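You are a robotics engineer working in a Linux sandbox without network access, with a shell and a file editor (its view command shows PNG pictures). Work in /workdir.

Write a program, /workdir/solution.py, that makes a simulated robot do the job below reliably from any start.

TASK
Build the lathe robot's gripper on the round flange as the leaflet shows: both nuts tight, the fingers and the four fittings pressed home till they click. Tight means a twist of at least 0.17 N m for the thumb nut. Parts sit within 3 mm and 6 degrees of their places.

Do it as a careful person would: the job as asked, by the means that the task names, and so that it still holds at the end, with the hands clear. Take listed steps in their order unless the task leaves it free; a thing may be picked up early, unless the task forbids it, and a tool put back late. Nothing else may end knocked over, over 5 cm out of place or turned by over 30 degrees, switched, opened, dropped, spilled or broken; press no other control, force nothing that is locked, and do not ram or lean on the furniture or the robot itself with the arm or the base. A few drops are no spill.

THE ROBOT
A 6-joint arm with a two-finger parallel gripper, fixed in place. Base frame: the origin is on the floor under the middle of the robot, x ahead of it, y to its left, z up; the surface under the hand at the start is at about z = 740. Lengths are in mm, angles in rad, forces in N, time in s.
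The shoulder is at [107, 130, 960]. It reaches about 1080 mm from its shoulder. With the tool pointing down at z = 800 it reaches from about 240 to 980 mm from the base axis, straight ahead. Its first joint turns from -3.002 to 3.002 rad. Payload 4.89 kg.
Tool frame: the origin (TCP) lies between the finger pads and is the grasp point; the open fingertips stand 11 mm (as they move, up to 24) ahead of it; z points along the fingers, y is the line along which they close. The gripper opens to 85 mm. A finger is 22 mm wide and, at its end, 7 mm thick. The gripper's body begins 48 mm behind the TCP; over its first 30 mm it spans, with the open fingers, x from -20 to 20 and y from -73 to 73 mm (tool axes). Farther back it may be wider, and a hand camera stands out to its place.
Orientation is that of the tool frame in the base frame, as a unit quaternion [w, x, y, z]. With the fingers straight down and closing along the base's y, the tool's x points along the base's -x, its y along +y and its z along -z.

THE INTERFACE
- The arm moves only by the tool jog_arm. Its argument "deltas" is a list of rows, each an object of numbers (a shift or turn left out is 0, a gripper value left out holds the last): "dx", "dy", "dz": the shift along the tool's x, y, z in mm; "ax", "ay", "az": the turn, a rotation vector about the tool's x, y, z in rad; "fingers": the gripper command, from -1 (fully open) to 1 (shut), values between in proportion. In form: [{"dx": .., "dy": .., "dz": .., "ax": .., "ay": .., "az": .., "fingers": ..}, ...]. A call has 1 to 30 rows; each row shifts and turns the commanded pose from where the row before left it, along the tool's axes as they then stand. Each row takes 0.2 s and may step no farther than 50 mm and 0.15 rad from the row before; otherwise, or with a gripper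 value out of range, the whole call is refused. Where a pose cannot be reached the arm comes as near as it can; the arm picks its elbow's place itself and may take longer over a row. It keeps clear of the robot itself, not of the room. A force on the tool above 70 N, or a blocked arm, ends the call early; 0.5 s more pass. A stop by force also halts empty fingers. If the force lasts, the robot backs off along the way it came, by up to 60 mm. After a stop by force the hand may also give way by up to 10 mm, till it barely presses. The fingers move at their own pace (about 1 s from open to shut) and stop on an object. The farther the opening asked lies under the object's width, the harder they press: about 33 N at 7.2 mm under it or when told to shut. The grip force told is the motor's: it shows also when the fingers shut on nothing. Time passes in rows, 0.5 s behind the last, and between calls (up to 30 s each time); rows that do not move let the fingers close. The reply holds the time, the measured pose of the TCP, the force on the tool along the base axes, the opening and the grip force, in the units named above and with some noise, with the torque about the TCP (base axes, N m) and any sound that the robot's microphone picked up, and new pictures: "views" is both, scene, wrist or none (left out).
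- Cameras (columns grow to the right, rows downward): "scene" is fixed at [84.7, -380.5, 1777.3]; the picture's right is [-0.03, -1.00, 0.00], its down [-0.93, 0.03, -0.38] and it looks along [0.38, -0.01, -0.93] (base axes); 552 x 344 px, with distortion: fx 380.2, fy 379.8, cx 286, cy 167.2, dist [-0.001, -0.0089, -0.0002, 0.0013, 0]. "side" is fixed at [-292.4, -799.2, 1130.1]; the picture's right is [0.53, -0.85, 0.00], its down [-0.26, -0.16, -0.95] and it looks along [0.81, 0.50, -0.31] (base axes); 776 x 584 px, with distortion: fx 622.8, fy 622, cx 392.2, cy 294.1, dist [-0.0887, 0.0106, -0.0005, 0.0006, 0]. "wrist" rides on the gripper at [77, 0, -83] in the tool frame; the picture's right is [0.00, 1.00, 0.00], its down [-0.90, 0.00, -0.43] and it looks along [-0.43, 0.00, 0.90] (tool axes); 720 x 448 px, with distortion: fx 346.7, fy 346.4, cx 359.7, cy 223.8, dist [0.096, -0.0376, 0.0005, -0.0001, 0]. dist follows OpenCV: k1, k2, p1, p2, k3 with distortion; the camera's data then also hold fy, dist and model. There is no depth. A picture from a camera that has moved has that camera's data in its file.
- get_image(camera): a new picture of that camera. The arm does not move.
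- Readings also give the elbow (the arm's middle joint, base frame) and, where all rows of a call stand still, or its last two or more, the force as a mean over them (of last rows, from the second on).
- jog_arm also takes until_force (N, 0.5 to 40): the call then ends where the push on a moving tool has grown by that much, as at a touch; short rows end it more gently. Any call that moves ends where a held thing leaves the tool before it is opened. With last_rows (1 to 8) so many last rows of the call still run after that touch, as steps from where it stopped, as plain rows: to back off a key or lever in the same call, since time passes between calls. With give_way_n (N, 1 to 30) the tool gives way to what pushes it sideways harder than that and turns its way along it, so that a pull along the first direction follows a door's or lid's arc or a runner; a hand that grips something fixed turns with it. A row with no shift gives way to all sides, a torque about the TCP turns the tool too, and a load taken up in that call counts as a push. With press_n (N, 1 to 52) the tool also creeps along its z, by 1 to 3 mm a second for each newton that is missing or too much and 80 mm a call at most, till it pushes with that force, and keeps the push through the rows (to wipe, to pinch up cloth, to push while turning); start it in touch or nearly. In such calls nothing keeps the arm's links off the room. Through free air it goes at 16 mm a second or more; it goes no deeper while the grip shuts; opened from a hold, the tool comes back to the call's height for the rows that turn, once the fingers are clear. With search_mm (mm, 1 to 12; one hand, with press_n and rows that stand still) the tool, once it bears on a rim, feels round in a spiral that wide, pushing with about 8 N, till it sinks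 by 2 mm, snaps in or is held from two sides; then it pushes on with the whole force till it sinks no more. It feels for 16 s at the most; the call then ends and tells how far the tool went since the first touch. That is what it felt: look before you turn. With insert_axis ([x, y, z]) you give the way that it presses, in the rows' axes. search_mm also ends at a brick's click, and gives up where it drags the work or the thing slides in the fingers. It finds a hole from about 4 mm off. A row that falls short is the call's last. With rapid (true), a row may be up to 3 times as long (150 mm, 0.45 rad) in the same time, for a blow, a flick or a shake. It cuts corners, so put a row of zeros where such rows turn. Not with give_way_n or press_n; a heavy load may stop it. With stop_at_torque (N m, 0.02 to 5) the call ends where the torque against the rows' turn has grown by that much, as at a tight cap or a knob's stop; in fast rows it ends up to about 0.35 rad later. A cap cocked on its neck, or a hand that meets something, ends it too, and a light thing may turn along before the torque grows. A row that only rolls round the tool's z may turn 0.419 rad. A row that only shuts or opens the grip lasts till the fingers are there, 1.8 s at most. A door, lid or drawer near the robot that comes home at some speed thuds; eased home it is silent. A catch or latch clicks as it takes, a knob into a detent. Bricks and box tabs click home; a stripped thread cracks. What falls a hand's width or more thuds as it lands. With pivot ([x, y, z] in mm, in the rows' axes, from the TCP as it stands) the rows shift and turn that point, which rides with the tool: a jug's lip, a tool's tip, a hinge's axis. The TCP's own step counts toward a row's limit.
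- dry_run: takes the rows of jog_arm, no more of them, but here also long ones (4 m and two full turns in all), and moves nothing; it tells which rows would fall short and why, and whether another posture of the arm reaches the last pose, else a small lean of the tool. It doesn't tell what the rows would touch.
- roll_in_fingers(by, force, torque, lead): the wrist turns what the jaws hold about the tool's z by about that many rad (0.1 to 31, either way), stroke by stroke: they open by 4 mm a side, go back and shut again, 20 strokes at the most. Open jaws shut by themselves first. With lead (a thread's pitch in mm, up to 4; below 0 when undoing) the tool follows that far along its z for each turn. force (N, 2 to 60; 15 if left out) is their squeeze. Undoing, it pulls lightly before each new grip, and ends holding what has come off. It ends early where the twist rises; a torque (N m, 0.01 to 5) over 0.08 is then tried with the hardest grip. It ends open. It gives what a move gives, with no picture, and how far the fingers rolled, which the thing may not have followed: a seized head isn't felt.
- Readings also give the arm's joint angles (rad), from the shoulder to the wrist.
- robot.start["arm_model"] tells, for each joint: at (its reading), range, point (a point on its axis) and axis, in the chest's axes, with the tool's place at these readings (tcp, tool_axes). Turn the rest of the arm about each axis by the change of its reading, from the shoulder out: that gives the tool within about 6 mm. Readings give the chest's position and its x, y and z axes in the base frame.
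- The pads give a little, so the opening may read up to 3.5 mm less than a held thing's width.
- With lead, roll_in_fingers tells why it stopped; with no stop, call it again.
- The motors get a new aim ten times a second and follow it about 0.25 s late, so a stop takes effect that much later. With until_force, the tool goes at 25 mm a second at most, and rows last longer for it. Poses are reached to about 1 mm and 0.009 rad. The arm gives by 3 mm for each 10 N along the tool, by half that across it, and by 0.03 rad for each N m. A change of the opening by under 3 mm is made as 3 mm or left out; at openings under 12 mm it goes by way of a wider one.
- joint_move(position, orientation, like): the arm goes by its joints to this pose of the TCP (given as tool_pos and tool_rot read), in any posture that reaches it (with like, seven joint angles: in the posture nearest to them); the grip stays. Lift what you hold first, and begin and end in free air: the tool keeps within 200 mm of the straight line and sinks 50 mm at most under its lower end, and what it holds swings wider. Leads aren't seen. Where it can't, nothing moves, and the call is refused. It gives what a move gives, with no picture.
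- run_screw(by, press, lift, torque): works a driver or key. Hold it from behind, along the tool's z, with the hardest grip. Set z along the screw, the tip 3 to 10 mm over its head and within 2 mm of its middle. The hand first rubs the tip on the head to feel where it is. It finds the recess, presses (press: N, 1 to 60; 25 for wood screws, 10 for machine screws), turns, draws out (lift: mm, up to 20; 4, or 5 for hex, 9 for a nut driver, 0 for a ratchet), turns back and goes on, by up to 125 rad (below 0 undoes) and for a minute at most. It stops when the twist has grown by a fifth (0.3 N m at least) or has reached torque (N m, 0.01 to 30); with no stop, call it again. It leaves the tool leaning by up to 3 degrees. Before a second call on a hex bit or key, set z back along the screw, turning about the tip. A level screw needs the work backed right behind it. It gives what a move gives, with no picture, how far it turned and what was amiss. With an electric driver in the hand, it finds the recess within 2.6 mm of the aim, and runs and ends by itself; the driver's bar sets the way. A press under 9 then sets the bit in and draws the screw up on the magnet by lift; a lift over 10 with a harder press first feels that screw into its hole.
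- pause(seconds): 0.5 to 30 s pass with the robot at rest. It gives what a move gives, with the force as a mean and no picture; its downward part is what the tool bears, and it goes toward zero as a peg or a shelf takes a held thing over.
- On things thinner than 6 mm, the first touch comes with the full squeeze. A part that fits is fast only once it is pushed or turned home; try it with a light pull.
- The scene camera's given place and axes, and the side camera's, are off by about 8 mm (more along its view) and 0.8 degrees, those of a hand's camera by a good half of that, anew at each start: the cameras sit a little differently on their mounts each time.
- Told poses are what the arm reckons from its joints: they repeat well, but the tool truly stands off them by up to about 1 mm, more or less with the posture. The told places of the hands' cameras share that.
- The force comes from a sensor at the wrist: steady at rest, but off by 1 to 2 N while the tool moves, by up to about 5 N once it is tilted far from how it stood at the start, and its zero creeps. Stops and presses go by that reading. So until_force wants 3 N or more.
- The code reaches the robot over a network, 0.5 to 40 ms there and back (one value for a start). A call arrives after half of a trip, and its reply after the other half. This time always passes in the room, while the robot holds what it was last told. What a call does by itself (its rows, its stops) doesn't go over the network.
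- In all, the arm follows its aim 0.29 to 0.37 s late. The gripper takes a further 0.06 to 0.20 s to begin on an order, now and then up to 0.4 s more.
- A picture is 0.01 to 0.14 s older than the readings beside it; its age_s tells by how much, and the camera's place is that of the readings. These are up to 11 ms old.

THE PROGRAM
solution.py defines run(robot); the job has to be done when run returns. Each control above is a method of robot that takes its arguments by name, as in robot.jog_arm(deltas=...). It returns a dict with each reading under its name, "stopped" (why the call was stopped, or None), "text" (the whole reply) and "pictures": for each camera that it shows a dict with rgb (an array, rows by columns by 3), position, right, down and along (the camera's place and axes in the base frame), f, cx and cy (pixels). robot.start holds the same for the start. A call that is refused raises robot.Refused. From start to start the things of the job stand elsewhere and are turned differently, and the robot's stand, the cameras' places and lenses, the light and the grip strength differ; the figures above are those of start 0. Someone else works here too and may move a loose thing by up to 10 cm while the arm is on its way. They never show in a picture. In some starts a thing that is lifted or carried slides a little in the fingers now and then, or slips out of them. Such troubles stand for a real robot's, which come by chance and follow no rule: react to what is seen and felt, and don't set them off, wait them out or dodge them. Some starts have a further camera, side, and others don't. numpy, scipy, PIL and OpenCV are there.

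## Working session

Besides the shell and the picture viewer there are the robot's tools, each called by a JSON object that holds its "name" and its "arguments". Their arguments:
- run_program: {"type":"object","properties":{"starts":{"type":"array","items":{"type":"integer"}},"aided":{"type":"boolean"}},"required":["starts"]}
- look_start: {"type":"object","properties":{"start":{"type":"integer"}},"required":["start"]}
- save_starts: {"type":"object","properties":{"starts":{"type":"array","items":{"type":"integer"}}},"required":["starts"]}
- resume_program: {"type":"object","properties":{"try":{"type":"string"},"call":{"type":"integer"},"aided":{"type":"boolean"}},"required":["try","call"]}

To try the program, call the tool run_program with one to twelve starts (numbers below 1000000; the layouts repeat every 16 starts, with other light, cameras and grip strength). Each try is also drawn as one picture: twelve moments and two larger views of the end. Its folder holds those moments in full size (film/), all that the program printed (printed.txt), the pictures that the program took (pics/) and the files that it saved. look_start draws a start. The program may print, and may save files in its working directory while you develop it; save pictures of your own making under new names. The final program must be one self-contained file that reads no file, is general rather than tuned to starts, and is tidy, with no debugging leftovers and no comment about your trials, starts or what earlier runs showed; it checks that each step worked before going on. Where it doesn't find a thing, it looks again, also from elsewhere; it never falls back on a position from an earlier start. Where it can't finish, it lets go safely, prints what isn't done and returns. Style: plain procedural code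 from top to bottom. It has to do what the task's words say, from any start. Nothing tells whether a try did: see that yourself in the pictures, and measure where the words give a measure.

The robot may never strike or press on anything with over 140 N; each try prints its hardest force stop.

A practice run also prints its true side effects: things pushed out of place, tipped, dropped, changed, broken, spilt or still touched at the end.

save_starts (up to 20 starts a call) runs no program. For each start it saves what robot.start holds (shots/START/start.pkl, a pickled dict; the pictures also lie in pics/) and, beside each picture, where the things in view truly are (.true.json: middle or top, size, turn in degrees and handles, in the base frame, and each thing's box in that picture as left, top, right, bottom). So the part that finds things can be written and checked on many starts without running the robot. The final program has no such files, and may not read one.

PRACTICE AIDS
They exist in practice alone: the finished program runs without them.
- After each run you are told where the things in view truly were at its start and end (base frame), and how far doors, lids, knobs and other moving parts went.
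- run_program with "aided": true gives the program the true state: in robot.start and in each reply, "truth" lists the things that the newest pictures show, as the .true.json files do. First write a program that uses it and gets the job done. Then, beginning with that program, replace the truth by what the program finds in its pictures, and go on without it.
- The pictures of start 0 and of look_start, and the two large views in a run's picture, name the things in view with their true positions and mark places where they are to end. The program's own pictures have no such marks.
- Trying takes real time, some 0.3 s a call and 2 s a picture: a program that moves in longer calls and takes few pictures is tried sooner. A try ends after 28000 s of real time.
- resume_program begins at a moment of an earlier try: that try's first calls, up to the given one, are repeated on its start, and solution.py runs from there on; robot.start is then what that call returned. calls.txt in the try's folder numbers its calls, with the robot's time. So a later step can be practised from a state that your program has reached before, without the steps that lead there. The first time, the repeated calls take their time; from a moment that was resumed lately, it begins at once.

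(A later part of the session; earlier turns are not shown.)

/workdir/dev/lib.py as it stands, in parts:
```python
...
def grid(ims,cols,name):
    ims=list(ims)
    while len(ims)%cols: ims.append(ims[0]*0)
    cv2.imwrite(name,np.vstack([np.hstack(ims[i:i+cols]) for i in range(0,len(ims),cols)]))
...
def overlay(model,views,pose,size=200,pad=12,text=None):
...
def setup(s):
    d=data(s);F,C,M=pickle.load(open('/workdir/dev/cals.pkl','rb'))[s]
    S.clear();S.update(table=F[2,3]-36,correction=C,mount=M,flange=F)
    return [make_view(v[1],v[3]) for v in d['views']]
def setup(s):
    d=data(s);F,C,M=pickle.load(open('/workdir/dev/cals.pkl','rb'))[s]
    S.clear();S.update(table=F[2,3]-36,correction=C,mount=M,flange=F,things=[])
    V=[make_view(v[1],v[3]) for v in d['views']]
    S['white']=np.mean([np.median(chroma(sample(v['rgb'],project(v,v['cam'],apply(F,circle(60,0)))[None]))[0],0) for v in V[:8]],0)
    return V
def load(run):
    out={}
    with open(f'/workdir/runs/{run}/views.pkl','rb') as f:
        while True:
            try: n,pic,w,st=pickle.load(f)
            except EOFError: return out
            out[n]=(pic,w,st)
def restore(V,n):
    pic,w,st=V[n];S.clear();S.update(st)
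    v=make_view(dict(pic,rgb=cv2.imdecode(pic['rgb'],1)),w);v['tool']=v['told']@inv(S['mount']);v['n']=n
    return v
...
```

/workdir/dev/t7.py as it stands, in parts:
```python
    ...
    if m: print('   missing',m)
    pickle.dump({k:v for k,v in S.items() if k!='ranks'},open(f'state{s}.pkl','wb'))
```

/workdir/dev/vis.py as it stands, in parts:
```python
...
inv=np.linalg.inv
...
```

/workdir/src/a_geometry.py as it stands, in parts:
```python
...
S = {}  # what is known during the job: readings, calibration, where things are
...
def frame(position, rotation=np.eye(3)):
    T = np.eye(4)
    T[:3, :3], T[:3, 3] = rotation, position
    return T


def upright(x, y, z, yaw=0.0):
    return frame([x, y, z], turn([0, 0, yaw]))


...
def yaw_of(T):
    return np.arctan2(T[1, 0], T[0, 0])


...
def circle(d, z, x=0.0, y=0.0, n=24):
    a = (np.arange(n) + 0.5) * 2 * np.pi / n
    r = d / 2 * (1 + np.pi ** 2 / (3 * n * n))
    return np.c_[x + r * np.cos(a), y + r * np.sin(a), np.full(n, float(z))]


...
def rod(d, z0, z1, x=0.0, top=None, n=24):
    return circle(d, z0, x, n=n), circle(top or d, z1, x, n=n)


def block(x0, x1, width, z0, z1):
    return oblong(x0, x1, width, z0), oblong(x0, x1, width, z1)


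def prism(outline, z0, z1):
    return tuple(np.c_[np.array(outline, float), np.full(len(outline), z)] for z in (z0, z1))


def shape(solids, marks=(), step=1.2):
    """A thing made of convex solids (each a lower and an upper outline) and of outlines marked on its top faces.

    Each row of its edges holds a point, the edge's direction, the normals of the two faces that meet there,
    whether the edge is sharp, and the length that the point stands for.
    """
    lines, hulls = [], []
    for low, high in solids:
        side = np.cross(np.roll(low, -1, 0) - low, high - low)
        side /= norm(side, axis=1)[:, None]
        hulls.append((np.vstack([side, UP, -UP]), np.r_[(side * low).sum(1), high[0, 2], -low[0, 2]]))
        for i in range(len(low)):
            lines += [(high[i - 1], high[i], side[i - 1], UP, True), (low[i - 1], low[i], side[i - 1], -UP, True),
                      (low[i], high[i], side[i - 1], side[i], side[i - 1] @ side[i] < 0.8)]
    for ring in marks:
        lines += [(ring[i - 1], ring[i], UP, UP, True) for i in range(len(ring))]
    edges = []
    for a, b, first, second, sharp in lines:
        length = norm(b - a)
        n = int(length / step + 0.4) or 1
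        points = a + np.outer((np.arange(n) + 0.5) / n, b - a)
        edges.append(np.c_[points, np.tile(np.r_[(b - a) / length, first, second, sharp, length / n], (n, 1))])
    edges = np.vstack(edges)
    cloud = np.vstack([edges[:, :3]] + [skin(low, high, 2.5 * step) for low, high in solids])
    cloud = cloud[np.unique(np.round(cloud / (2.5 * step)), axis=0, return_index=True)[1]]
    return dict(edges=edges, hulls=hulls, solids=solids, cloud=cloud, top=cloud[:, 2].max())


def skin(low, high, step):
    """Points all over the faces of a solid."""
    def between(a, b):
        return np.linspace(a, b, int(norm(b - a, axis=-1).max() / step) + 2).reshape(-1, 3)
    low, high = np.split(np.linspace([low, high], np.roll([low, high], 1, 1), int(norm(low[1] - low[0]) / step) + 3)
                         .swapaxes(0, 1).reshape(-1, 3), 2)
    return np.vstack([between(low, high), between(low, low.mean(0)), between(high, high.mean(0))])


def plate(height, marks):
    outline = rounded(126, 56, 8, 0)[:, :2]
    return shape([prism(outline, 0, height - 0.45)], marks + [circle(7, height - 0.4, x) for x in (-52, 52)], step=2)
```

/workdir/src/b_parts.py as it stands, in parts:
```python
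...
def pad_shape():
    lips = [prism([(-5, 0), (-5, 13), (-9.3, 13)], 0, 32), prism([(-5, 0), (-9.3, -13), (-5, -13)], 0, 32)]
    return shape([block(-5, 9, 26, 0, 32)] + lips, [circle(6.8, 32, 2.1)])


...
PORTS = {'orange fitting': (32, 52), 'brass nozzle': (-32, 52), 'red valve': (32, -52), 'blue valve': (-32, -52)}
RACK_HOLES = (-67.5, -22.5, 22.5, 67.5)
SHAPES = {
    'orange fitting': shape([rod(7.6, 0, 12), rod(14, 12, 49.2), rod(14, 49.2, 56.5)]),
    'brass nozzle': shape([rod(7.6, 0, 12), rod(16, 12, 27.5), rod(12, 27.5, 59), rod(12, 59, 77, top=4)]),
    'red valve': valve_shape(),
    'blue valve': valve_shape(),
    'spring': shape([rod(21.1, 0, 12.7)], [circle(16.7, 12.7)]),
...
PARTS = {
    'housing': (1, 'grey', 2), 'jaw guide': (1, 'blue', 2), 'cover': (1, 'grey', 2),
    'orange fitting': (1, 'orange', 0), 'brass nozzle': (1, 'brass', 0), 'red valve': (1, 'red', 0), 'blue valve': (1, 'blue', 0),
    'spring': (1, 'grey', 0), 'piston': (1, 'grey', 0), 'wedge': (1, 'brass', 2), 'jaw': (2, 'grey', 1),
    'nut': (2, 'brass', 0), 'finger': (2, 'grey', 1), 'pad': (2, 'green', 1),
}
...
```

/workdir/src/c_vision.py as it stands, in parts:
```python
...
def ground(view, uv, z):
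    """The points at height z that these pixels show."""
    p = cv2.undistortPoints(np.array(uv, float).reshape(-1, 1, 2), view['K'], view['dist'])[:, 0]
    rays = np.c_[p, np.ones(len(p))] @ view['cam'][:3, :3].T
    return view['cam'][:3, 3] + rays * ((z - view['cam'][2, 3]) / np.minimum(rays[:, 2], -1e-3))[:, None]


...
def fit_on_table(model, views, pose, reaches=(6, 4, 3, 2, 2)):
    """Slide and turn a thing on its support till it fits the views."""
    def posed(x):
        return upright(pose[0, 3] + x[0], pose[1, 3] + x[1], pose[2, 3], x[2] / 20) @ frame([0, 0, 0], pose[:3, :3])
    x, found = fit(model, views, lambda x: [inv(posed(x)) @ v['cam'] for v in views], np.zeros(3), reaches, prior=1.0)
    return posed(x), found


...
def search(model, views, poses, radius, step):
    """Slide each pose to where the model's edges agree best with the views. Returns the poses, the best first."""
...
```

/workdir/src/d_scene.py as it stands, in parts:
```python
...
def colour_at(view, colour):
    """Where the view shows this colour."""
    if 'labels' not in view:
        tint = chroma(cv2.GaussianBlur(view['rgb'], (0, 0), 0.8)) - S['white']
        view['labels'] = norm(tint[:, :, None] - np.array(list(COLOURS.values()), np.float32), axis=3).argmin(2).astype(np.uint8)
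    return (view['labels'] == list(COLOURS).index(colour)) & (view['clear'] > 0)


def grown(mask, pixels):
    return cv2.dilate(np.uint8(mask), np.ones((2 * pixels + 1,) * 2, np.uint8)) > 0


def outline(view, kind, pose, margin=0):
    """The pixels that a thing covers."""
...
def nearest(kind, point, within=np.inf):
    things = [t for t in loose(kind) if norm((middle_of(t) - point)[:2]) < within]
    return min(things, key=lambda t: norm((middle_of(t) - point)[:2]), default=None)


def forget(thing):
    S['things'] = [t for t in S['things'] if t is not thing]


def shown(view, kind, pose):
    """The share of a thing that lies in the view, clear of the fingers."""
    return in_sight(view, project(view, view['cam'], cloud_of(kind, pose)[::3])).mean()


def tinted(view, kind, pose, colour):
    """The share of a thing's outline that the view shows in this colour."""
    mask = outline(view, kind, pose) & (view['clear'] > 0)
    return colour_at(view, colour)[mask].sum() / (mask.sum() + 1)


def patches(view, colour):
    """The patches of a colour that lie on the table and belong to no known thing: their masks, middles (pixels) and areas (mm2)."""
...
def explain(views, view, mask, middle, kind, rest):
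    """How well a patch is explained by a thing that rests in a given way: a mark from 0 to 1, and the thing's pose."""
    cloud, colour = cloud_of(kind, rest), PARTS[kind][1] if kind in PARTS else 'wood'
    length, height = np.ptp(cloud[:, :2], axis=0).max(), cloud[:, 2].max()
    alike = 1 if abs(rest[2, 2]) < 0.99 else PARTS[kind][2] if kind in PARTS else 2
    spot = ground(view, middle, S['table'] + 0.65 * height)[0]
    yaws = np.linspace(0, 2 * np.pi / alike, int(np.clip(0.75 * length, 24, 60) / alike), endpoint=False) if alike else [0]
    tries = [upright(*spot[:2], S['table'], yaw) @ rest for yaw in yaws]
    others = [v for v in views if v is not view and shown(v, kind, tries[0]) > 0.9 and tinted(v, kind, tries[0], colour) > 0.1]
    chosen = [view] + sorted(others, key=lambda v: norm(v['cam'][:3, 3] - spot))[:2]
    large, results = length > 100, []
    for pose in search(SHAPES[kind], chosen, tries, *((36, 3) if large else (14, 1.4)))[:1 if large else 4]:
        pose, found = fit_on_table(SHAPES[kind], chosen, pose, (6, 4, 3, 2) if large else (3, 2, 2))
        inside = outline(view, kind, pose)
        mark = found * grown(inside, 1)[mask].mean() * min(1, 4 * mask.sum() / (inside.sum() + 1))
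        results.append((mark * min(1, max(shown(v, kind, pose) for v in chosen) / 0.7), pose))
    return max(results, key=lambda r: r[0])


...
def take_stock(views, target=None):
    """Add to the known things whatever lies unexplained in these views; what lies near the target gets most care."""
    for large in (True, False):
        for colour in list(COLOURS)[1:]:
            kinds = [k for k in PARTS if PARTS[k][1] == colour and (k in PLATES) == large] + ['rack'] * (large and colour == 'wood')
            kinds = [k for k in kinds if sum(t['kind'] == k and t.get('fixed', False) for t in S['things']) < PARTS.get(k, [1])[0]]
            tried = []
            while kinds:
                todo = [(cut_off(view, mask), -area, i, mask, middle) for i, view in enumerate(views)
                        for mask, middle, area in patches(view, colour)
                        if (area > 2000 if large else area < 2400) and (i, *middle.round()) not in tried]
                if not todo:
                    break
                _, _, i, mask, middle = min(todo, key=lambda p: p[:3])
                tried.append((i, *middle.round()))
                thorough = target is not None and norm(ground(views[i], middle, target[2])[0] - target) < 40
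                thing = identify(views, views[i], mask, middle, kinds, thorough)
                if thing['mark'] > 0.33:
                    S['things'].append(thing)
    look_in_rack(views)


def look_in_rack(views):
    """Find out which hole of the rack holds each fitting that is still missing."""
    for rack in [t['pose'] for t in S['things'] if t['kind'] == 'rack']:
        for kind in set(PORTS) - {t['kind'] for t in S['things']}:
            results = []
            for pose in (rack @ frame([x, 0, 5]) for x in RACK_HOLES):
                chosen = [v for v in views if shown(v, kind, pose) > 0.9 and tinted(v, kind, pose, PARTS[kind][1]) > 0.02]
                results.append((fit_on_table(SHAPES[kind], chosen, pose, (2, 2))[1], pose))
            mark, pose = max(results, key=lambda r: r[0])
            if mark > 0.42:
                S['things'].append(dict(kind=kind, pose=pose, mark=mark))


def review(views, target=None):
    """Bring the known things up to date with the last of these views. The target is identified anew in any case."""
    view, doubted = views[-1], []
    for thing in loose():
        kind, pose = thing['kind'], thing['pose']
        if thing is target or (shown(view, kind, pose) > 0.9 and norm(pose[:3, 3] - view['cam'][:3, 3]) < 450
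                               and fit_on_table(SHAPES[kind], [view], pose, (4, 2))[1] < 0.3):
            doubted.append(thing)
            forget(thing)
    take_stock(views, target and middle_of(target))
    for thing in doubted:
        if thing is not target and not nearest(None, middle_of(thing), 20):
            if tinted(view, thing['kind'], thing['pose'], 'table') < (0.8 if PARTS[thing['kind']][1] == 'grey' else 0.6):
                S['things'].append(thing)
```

```bash
cd /workdir && python - <<'E'
p='/workdir/src/d_scene.py'
t=open(p).read()
t=t.replace("""                    S['things'].append(thing)
    look_in_rack(views)
""","""                    S['things'].append(thing)
        if large:
            look_in_rack(views)
""")
open(p,'w').write(t)
E
cd dev; cat > t8.py <<'E'
from lib import *
V=load('012_start0')
tiles=[]
for ns in ((96,),(97,),(96,97),(101,),(102,),(101,102),(103,),(104,)):
    views=[restore(V,n) for n in ns];view=views[-1]
    t=nearest('pad',ground(view,[360,224],S['table']+16)[0]);forget(t)
    p=min(patches(view,'green'),key=lambda p:norm(p[1]-[360,224]))
    out=[]
    for flip in (0,np.pi):
        tries=[t['pose']@upright(0,0,0,flip+d) for d in (-0.1,0,0.1)]
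        pose=search(SHAPES['pad'],views,tries,8,0.7)[0]
        pose,found=fit_on_table(SHAPES['pad'],views,pose,(3,2,2))
        ious=[]
        for v in views:
            ins=outline(v,'pad',pose);g=colour_at(v,'green')&grown(ins,12)
            ious.append((ins&g).sum()/(ins|g).sum())
        out.append((round(np.degrees(yaw_of(inv(S['flange'])@pose))),round(found,2),np.round(ious,3)))
        if len(ns)==1: tiles+=overlay(SHAPES['pad'],views,pose,260,text=f'{ns} {found:.2f}')
    print(ns,out,explain(views,view,p[0],p[1],'pad',np.eye(4))[0])
grid(tiles,6,'o.png')
E
python t8.py
```

```text
(96,) [(173, np.float64(0.57), array([0.89])), (-7, np.float64(0.54), array([0.64]))] 0.5747209313051125
(97,) [(173, np.float64(0.57), array([0.88])), (-7, np.float64(0.41), array([0.81]))] 0.5787841070192113
(96, 97) [(173, np.float64(0.56), array([0.89, 0.88])), (-7, np.float64(0.47), array([0.64, 0.81]))] 0.5641245189791417
(101,) [(6, np.float64(0.57), array([0.86])), (-174, np.float64(0.5), array([0.77]))] 0.4615276132412768
(102,) [(-174, np.float64(0.51), array([0.85])), (5, np.float64(0.57), array([0.88]))] 0.5513213572817135
(101, 102) [(-174, np.float64(0.5), array([0.77, 0.85])), (6, np.float64(0.57), array([0.87, 0.88]))] 0.5052990090745368
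(103,) [(6, np.float64(0.59), array([0.87])), (-174, np.float64(0.52), array([0.77]))] 0.5580440331317522
(104,) [(6, np.float64(0.52), array([0.88])), (-174, np.float64(0.5), array([0.86]))] 0.5136932707188898
```

View /workdir/dev/o.png

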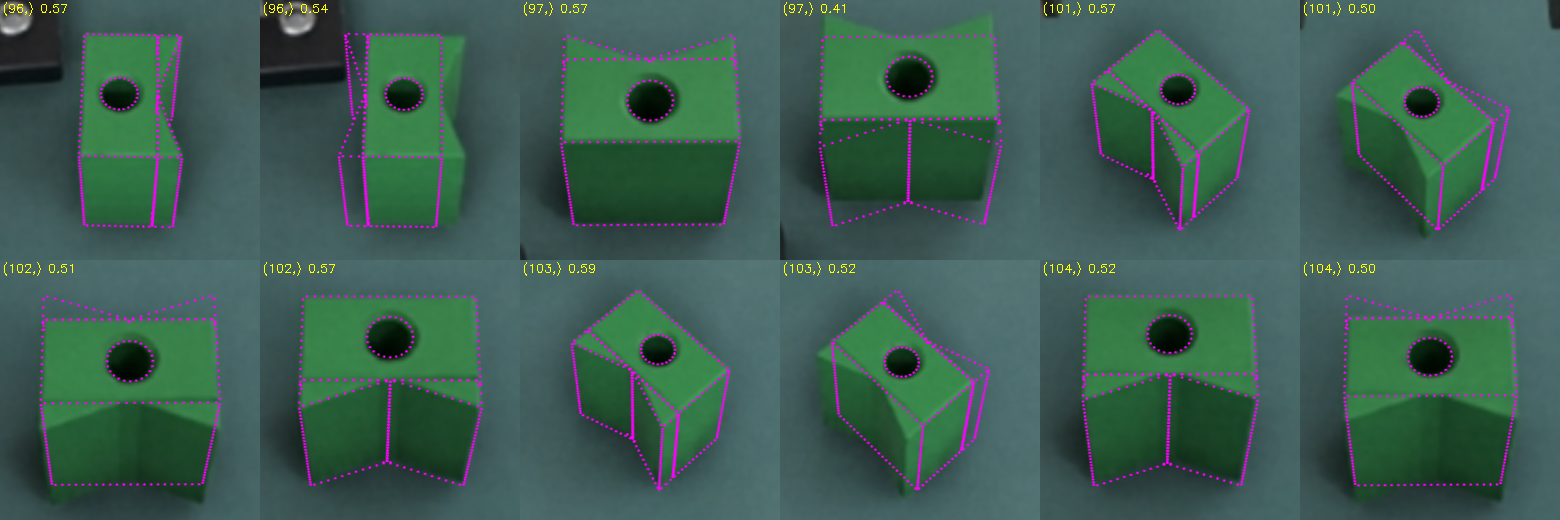

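```bash
cd /workdir && python - <<'E'
p='/workdir/src/a_geometry.py'
t=open(p).read()
t=t.replace("""    edges = np.vstack(edges)
    cloud = np.vstack([edges[:, :3]] + [skin(low, high, 2.5 * step) for low, high in solids])
    cloud = cloud[np.unique(np.round(cloud / (2.5 * step)), axis=0, return_index=True)[1]]
    return dict(edges=edges, hulls=hulls, solids=solids, cloud=cloud, top=cloud[:, 2].max())
""","""    edges = np.vstack(edges)
    cloud = np.vstack([edges[:, :3]] + [skin(low, high, 2.5 * step) for low, high in solids])
    top, cloud = cloud[:, 2].max(), cloud[np.unique(np.round(cloud / (2.5 * step)), axis=0, return_index=True)[1]]
    return dict(edges=edges[~seams(edges, hulls)], hulls=hulls, solids=solids, cloud=cloud, top=top)


def seams(edges, hulls):
    \"\"\"Which edge points are no edge to the eye, because another solid carries one of their faces on.\"\"\"
    def inside(points):
        return np.any([(points @ normals.T < offsets).all(1) for normals, offsets in hulls], 0)
    flat = np.zeros(len(edges), bool)
    for face, other in ((edges[:, 6:9], edges[:, 9:12]), (edges[:, 9:12], edges[:, 6:9])):
        onward = other - face * (face * other).sum(1)[:, None]
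        beyond = edges[:, :3] + 0.4 * onward / (norm(onward, axis=1)[:, None] + 1e-9)
        flat |= inside(beyond - 0.02 * face) & ~inside(beyond + 0.02 * face) & (norm(onward, axis=1) > 0.1)
    return flat
""")
open(p,'w').write(t)
p='/workdir/src/b_parts.py'
t=open(p).read()
t=t.replace("rod(14, 49.2, 56.5)","rod(13.8, 49.2, 56.5)")
open(p,'w').write(t)
E
cd dev; cat > t9.py <<'E'
from lib import *
from scipy.optimize import minimize
V=load('012_start0')
sets=[]
for ns,yaw in (((96,97),173),((101,102,103,104),6)):
    views=[restore(V,n) for n in ns];view=views[-1]
    t=nearest('pad',ground(view,[360,224],S['table']+16)[0])
    pose=upright(*t['pose'][:3,3],yaw_of(S['flange'])+np.radians(yaw))
    pose=search(SHAPES['pad'],views,[pose],8,0.7)[0]
    sets.append([views,pose])
def mk(p):
    back,tip,root,w,h,hx,hd,flat=p
    lips=[prism([(root,flat),(root,w),(tip,w)],0,h),prism([(root,-flat),(tip,-w),(root,-w)],0,h)]
    return shape([block(root,back,2*w,0,h)]+lips,[circle(hd,h,hx)])
def score(p):
    m=mk(p);return np.mean([fit_on_table(m,[v],pose,(3,2,2))[1] for views,pose in sets for v in views])
p=np.array([9,-9.3,-5,13,32,2.1,6.8,0.0]);best=score(p);print(best)
for step in (0.5,0.5,0.25,0.25):
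    for i in range(1,8):
        for d in (step,-step):
            q=p.copy();q[i]+=d
            if q[7]<0: continue
            s=score(q)
            if s>best: best,p=s,q
    print(best,p)
tiles=[]
m=mk(p)
for views,pose in sets:
    for v in views:
        P,f=fit_on_table(m,[v],pose,(3,2,2));tiles+=overlay(m,[v],P,260,text=f'{f:.2f}')
grid(tiles,6,'o.png')
E
python t9.py
```

```text
0.6229888494997885
0.6949742773736443 [ 9.  -9.3 -4.5 13.  31.5  1.6  6.8  0. ]
0.7082045895993465 [ 9.  -9.3 -4.5 13.  31.   2.1  6.8  0. ]
0.7129012076256743 [ 9.   -9.3  -4.5  13.   31.    1.85  6.8   0.  ]
0.7129012076256743 [ 9.   -9.3  -4.5  13.   31.    1.85  6.8   0.  ]
```

View /workdir/dev/o.png

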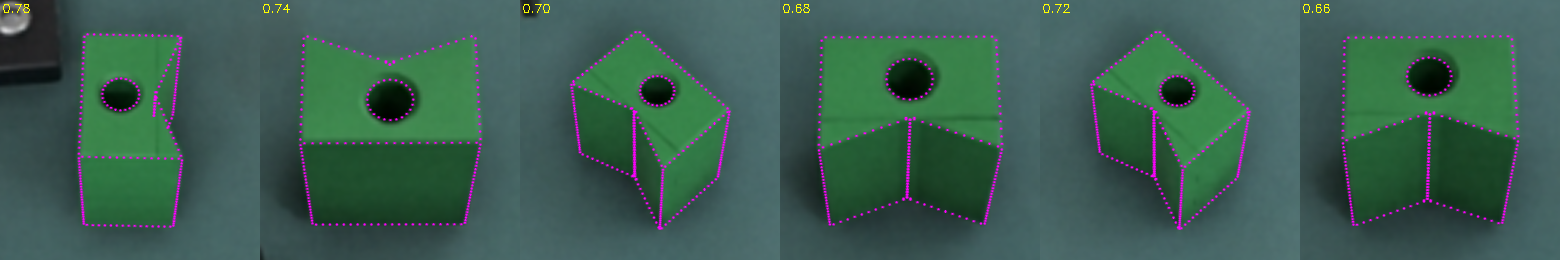

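```bash
cd /workdir && python - <<'E'
p='/workdir/src/b_parts.py'
t=open(p).read()
t=t.replace("""    lips = [prism([(-5, 0), (-5, 13), (-9.3, 13)], 0, 32), prism([(-5, 0), (-9.3, -13), (-5, -13)], 0, 32)]
    return shape([block(-5, 9, 26, 0, 32)] + lips, [circle(6.8, 32, 2.1)])""","""    lips = [prism([(-4.6, 0), (-4.6, 13), (-9.3, 13)], 0, 31.3), prism([(-4.6, 0), (-9.3, -13), (-4.6, -13)], 0, 31.3)]
    return shape([block(-4.6, 9, 26, 0, 31.3)] + lips, [circle(6.8, 31.3, 1.9)])""")
open(p,'w').write(t)
p='/workdir/src/d_scene.py'
t=open(p).read()
t=t.replace("""[:1 if large else 4]:""","""[:1 if large else 5]:""")
t=t.replace("""        results.append((mark * min(1, max(shown""","""        if colour != 'grey':  # bright metal mirrors the table
            mark *= 1 - tinted(view, kind, pose, 'table')
        results.append((mark * min(1, max(shown""")
open(p,'w').write(t)
E
cd dev; python t8.py;  export OMP_NUM_THREADS=1 OPENBLAS_NUM_THREADS=1; (python t7.py 0 1 2 3 4 5 6 7 > a.txt 2>&1 &) ; python t7.py 8 9 10 11 12 13 14 15 > b.txt 2>&1; sleep 10; cat a.txt b.txt | cut -c1-100
```

```text
(96,) [(173, np.float64(0.78), array([0.91])), (-6, np.float64(0.51), array([0.89]))] 0.7024669165715512
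(97,) [(173, np.float64(0.74), array([0.9])), (-6, np.float64(0.36), array([0.81]))] 0.6655289584158578
(96, 97) [(173, np.float64(0.76), array([0.91, 0.89])), (-6, np.float64(0.44), array([0.89, 0.83]))] 0.6762673639581763
(101,) [(6, np.float64(0.7), array([0.88])), (-174, np.float64(0.49), array([0.81]))] 0.620347952629133
(102,) [(-173, np.float64(0.44), array([0.87])), (6, np.float64(0.67), array([0.91]))] 0.6137690694829192
(101, 102) [(-174, np.float64(0.43), array([0.79, 0.86])), (6, np.float64(0.68), array([0.88, 0.91]))] 0.6230458670243443
(103,) [(6, np.float64(0.71), array([0.89])), (-174, np.float64(0.43), array([0.79]))] 0.6348142413427299
(104,) [(6, np.float64(0.66), array([0.9])), (-177, np.float64(0.45), array([0.88]))] 0.5953777144785868
start 0 8.9 s 21 [ 25. 190.] (array([ 30., 195.]), -1) [-560. -200.] [560. 360.]
   BAD spring 0.39 [1. 0. 0.] ('finger', 45.8, 0) [347.  91.]
start 1 7.1 s 20 [-30. 200.] (array([-35., 200.]), -1) [-560. -180.] [560. 360.]
   BAD wedge 0.36 [-0.  1.  0.] ('wedge', 7.7, 90) [-371. -106.]
   missing ['brass wedge']
start 2 7.2 s 21 [-55. 195.] (array([-60., 195.]), 0) [-560. -200.] [560. 280.]
   ok  blue valve 0.41 [0. 0. 1.] ('finger', 45.9, 0) [ 70. -78.]
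   ok  orange fitting 0.37 [0. 0. 1.] ('brass nozzle', 89.6, 0) [307.  90.]
start 3 6.6 s 20 [ 25. 210.] (array([ 30., 210.]), 0) [-560. -180.] [560. 360.]
start 4 9.6 s 19 [-45. 205.] (array([-45., 205.]), 0) [-560. -200.] [560. 240.]
   ok  brass nozzle 0.45 [0. 0. 1.] ('brass nozzle', 0.9, 0) [218.  85.]
   ok  blue valve 0.33 [0. 0. 1.] ('pad', 131.2, 0) [ 22. 142.]
   missing ['grip pad', 'red air valve']
start 5 6.0 s 20 [-70. 200.] (array([-70., 200.]), 0) [-560. -200.] [560. 360.]
start 6 6.0 s 20 [ 40. 210.] (array([ 40., 210.]), 0) [-560. -180.] [560. 340.]
   ok  blue valve 0.4 [0. 0. 1.] ('jaw', 60.4, 0) [ 43. 103.]
   missing ['piston']
start 7 9.2 s 20 [ 15. 200.] (array([ 25., 200.]), 0) [-560. -200.] [560. 360.]
   ok  pad 0.43 [0. 0. 1.] ('pad', 1.8, 0) [112. 156.]
   ok  blue valve 0.43 [0. 0. 1.] ('finger', 110.7, 0) [403. -84.]
   ok  red valve 0.41 [0. 0. 1.] ('red valve', 1.6, 0) [109. 108.]
start 8 7.5 s 21 [-25. 210.] (array([-30., 210.]), 0) [-560. -200.] [560. 300.]
   ok  blue valve 0.4 [0. 0. 1.] ('jaw', 122.9, 0) [100. 136.]
   ok  orange fitting 0.43 [0. 0. 1.] ('nut', 72.8, 0) [313.  87.]
start 9 7.6 s 20 [-55. 185.] (array([-60., 185.]), -1) [-560. -200.] [560. 360.]
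   BAD spring 0.4 [1. 0. 0.] ('jaw', 12.6, 0) [478. -31.]
   ok  blue valve 0.41 [0. 0. 1.] ('jaw', 84.5, 0) [384. -38.]
   missing ['sliding jaw']
start 10 7.8 s 20 [ 25. 215.] (array([ 25., 215.]), 0) [-560. -200.] [560. 340.]
   ok  blue valve 0.41 [0. 0. 1.] ('brass nozzle', 100.2, 0) [294.  21.]
start 11 8.6 s 20 [  0. 200.] (array([  5., 200.]), 0) [-560. -200.] [560. 360.]
   ok  blue valve 0.39 [0. 0. 1.] ('pad', 49.4, 0) [412. -33.]
start 12 6.7 s 21 [ 90. 220.] (array([ 90., 220.]), 0) [-560. -200.] [560. 360.]
   ok  blue valve 0.37 [0. 0. 1.] ('finger', 108.1, 0) [317. -50.]
start 13 8.3 s 21 [ 20. 185.] (array([ 15., 185.]), 0) [-560. -200.] [560. 360.]
   BAD spring 0.36 [1. 0. 0.] ('nut', 113.2, 0) [342.  88.]
   ok  orange fitting 0.34 [0. 0. 1.] ('nut', 86.3, 0) [307.  90.]
   missing ['brass wedge']
start 14 6.5 s 20 [ 55. 165.] (array([ 60., 165.]), 0) [-560. -200.] [560. 360.]
start 15 7.9 s 21 [ 45. 205.] (array([ 45., 205.]), 0) [-560. -200.] [560. 340.]
   ok  blue valve 0.4 [0. 0. 1.] ('pad', 148.1, 0) [369.  -6.]
```

```bash
cd /workdir && python - <<'E'
p='/workdir/src/d_scene.py'
t=open(p).read()
t=t.replace("""        if colour != 'grey':  # bright metal mirrors the table
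            mark *= 1 - tinted(view, kind, pose, 'table')
""","")
open(p,'w').write(t)
E
cd dev; cat > t10.py <<'E'
from lib import *
for s in (0,2,8,13,3,4):
    V=setup(s);S.update(pickle.load(open(f'state{s}.pkl','rb')));F=S['flange']
    print(s,[(t['kind'],(inv(F)@t['pose'])[:3,3].round(),round(t['mark'],2)) for t in S['things'] if t['kind'] in list(PORTS)+['rack']])
    rack=[t['pose'] for t in S['things'] if t['kind']=='rack'][0];views=V[:1]+V[8:]
    for kind in PORTS:
        o=[]
        for pose in (rack @ frame([x, 0, 5]) for x in RACK_HOLES):
            chosen = [v for v in views if shown(v, kind, pose) > 0.9]
            o.append((round(fit_on_table(SHAPES[kind], chosen, pose, (2, 2))[1],2),[round(tinted(v, kind, pose, PARTS[kind][1]),2) for v in chosen]))
        print('   ',kind,str(o).replace('np.float64',''))
E
python t10.py
```

```text
0 [('rack', array([240.,  85., -36.]), np.float64(0.77)), ('brass nozzle', array([218.,  85., -31.]), np.float64(0.74)), ('blue valve', array([ 348., -127.,  -36.]), np.float64(0.52)), ('red valve', array([242., 127., -36.]), np.float64(0.6))]
    orange fitting [((0.86), [(0.0)]), ((0.13), [(0.0), (0.08), (0.0)]), ((0.37), [(0.03), (0.02), (0.04)]), ((0.13), [(0.02), (0.02)])]
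    brass nozzle [((0.47), [(0.0)]), ((0.11), [(0.0), (0.0)]), ((0.74), [(0.57), (0.58), (0.46)]), ((0.09), [(0.08), (0.0)])]
    red valve [((0.36), [(0.0), (0.0)]), ((0.12), [(0.0), (0.0), (0.0)]), ((0.33), [(0.0), (0.0), (0.0)]), ((0.12), [(0.0), (0.0)])]
    blue valve [((0.36), [(0.0), (0.0)]), ((0.12), [(0.0), (0.0), (0.0)]), ((0.33), [(0.0), (0.0), (0.0)]), ((0.12), [(0.0), (0.0)])]
2 [('rack', array([240.,  85., -36.]), np.float64(0.68)), ('brass nozzle', array([217.,  85., -31.]), np.float64(0.66)), ('blue valve', array([ 70., -78., -36.]), np.float64(0.41)), ('red valve', array([ -98., -122.,  -36.]), np.float64(0.52)), ('orange fitting', array([307.,  90., -36.]), np.float64(0.37))]
    orange fitting [((0.83), [(0.0)]), ((0.1), [(0.02), (0.0)]), ((0.32), [(0.03), (0.02), (0.04)]), ((0.11), [(0.01), (0.03)])]
    brass nozzle [((0.44), [(0.0)]), ((0.15), [(0.0), (0.0)]), ((0.66), [(0.55), (0.62), (0.45)]), ((0.11), [(0.08), (0.0)])]
    red valve [((0.41), [(0.0), (0.0)]), ((0.12), [(0.0), (0.0), (0.0), (0.0)]), ((0.34), [(0.0), (0.0), (0.0), (0.0)]), ((0.14), [(0.0), (0.0)])]
    blue valve [((0.41), [(0.0), (0.0)]), ((0.12), [(0.0), (0.0), (0.0), (0.0)]), ((0.34), [(0.0), (0.0), (0.0), (0.0)]), ((0.14), [(0.0), (0.0)])]
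8 [('rack', array([240.,  85., -36.]), np.float64(0.7)), ('brass nozzle', array([218.,  85., -31.]), np.float64(0.67)), ('blue valve', array([100., 136., -36.]), np.float64(0.4)), ('red valve', array([-122.,   70.,  -36.]), np.float64(0.57)), ('orange fitting', array([313.,  87., -36.]), np.float64(0.43))]
    orange fitting [((0.85), [(0.0)]), ((0.11), [(0.01), (0.05), (0.0)]), ((0.32), [(0.03), (0.04)]), ((0.08), [(0.03), (0.03)])]
    brass nozzle [((0.48), [(0.0)]), ((0.09), [(0.0), (0.0)]), ((0.67), [(0.58), (0.45)]), ((0.1), [(0.07), (0.0)])]
    red valve [((0.38), [(0.0), (0.0)]), ((0.13), [(0.0), (0.0), (0.0)]), ((0.3), [(0.0), (0.0), (0.0)]), ((0.11), [(0.0), (0.0)])]
    blue valve [((0.38), [(0.0), (0.0)]), ((0.13), [(0.0), (0.0), (0.0)]), ((0.3), [(0.0), (0.0), (0.0)]), ((0.11), [(0.0), (0.0)])]
13 [('rack', array([240.,  85., -36.]), np.float64(0.73)), ('brass nozzle', array([218.,  85., -31.]), np.float64(0.68)), ('blue valve', array([125., 131., -36.]), np.float64(0.45)), ('red valve', array([ 361., -134.,  -36.]), np.float64(0.79)), ('orange fitting', array([307.,  90., -36.]), np.float64(0.34))]
    orange fitting [((0.87), [(0.0)]), ((0.14), [(0.0), (0.03), (0.0)]), ((0.4), [(0.03), (0.02), (0.05)]), ((0.11), [(0.0), (0.01)])]
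    brass nozzle [((0.44), [(0.0)]), ((0.14), [(0.0), (0.0)]), ((0.68), [(0.53), (0.56), (0.43)]), ((0.09), [(0.07), (0.0)])]
    red valve [((0.36), [(0.0), (0.0), (0.0)]), ((0.14), [(0.0), (0.0), (0.0), (0.0)]), ((0.35), [(0.0), (0.0), (0.0), (0.0)]), ((0.13), [(0.0), (0.0)])]
    blue valve [((0.36), [(0.0), (0.0), (0.0)]), ((0.14), [(0.0), (0.0), (0.0), (0.0)]), ((0.35), [(0.0), (0.0), (0.0), (0.0)]), ((0.13), [(0.0), (0.0)])]
3 [('rack', array([239.,  85., -36.]), np.float64(0.74)), ('brass nozzle', array([217.,  85., -31.]), np.float64(0.72)), ('blue valve', array([344., 169., -36.]), np.float64(0.52)), ('red valve', array([-103.,  162.,  -36.]), np.float64(0.56))]
    orange fitting [((0.87), [(0.0)]), ((0.15), [(0.01), (0.0)]), ((0.35), [(0.03), (0.02), (0.04)]), ((0.11), [(0.02), (0.03), (0.03)])]
    brass nozzle [((0.45), [(0.0)]), ((0.11), [(0.0), (0.0)]), ((0.72), [(0.57), (0.6), (0.45)]), ((0.11), [(0.0), (0.11), (0.0)])]
    red valve [((0.5), [(0.0)]), ((0.12), [(0.0), (0.0)]), ((0.3), [(0.0), (0.0), (0.0)]), ((0.11), [(0.0), (0.0), (0.0)])]
    blue valve [((0.5), [(0.0)]), ((0.12), [(0.0), (0.0)]), ((0.3), [(0.0), (0.0), (0.0)]), ((0.11), [(0.0), (0.0), (0.0)])]
4 [('rack', array([240.,  85., -36.]), np.float64(0.51)), ('brass nozzle', array([218.,  85., -31.]), np.float64(0.45)), ('orange fitting', array([308.,  86., -31.]), np.float64(0.61)), ('blue valve', array([ 22., 142., -36.]), np.float64(0.33))]
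    orange fitting [((0.61), [(0.25)]), ((0.07), [(0.0), (0.0)]), ((0.3), [(0.03), (0.04)]), ((0.08), [(0.0)])]
    brass nozzle [((0.26), [(0.0)]), ((0.15), [(0.0)]), ((0.45), [(0.5), (0.42)]), ((0.14), [(0.0)])]
    red valve [((0.24), [(0.0)]), ((0.14), [(0.0), (0.0)]), ((0.3), [(0.0), (0.0)]), ((0.13), [(0.0)])]
    blue valve [((0.24), [(0.0)]), ((0.14), [(0.0), (0.0)]), ((0.3), [(0.0), (0.0)]), ((0.13), [(0.0)])]
```

```bash
cd /workdir && python - <<'E'
p='/workdir/src/d_scene.py'
t=open(p).read()
old=t[t.index("def look_in_rack(views):"):t.index("def review(")]
new='''def look_in_rack(views):
    """Find out which of the missing fittings stand in the rack's holes."""
    for pose in [t['pose'] @ frame([x, 0, 5]) for t in S['things'] if t['kind'] == 'rack' for x in RACK_HOLES]:
        things = []
        for kind in [k for k in PORTS if all(t['kind'] != k for t in S['things']) and not nearest(None, pose[:3, 3], 5)]:
            chosen = [v for v in views if shown(v, kind, pose) > 0.9]
            tint = max([tinted(v, kind, pose, PARTS[kind][1]) for v in chosen], default=0)
            things.append(dict(kind=kind, pose=pose, mark=fit_on_table(SHAPES[kind], chosen, pose, (2, 2))[1] + min(tint, 0.2)))
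        S['things'] += [t for t in sorted(things, key=lambda t: t['mark'])[-1:] if t['mark'] > 0.56]


'''
t=t.replace(old,new)
open(p,'w').write(t)
E
cd dev; export OMP_NUM_THREADS=1 OPENBLAS_NUM_THREADS=1; (python t7.py 0 1 2 3 4 5 6 7 > a.txt 2>&1 &) ; python t7.py 8 9 10 11 12 13 14 15 > b.txt 2>&1; sleep 10; cat a.txt b.txt | cut -c1-100 | grep -v '^start.* s 20 '
```

```text
start 0 6.3 s 21 [ 25. 190.] (array([ 30., 195.]), -1) [-560. -200.] [560. 360.]
start 1 6.8 s 21 [-30. 200.] (array([-35., 200.]), -1) [-560. -180.] [560. 360.]
   ok  wedge 0.38 [0. 0. 1.] ('wedge', 0.6, 2) [-363. -105.]
start 2 6.7 s 21 [-55. 195.] (array([-60., 195.]), 0) [-560. -200.] [560. 280.]
start 3 6.4 s 21 [ 25. 210.] (array([ 30., 210.]), 0) [-560. -180.] [560. 360.]
start 4 8.6 s 21 [-45. 205.] (array([-45., 205.]), 0) [-560. -200.] [560. 240.]
   BAD pad 0.38 [0. 0. 1.] ('pad', 10.1, 6) [147. 133.]
   missing ['grip pad']
start 5 6.8 s 21 [-70. 200.] (array([-70., 200.]), 0) [-560. -200.] [560. 360.]
   missing ['piston']
start 7 8.1 s 21 [ 15. 200.] (array([ 25., 200.]), 0) [-560. -200.] [560. 360.]
start 8 7.6 s 21 [-25. 210.] (array([-30., 210.]), 0) [-560. -200.] [560. 300.]
start 9 8.1 s 21 [-55. 185.] (array([-60., 185.]), -1) [-560. -200.] [560. 360.]
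   BAD spring 0.4 [1. 0. 0.] ('jaw', 12.6, 0) [478. -31.]
   missing ['sliding jaw']
start 10 7.7 s 21 [ 25. 215.] (array([ 25., 215.]), 0) [-560. -200.] [560. 340.]
start 11 7.8 s 21 [  0. 200.] (array([  5., 200.]), 0) [-560. -200.] [560. 360.]
start 12 7.0 s 21 [ 90. 220.] (array([ 90., 220.]), 0) [-560. -200.] [560. 360.]
   missing ['brass wedge']
start 14 6.7 s 21 [ 55. 165.] (array([ 60., 165.]), 0) [-560. -200.] [560. 360.]
start 15 7.4 s 21 [ 45. 205.] (array([ 45., 205.]), 0) [-560. -200.] [560. 340.]
```

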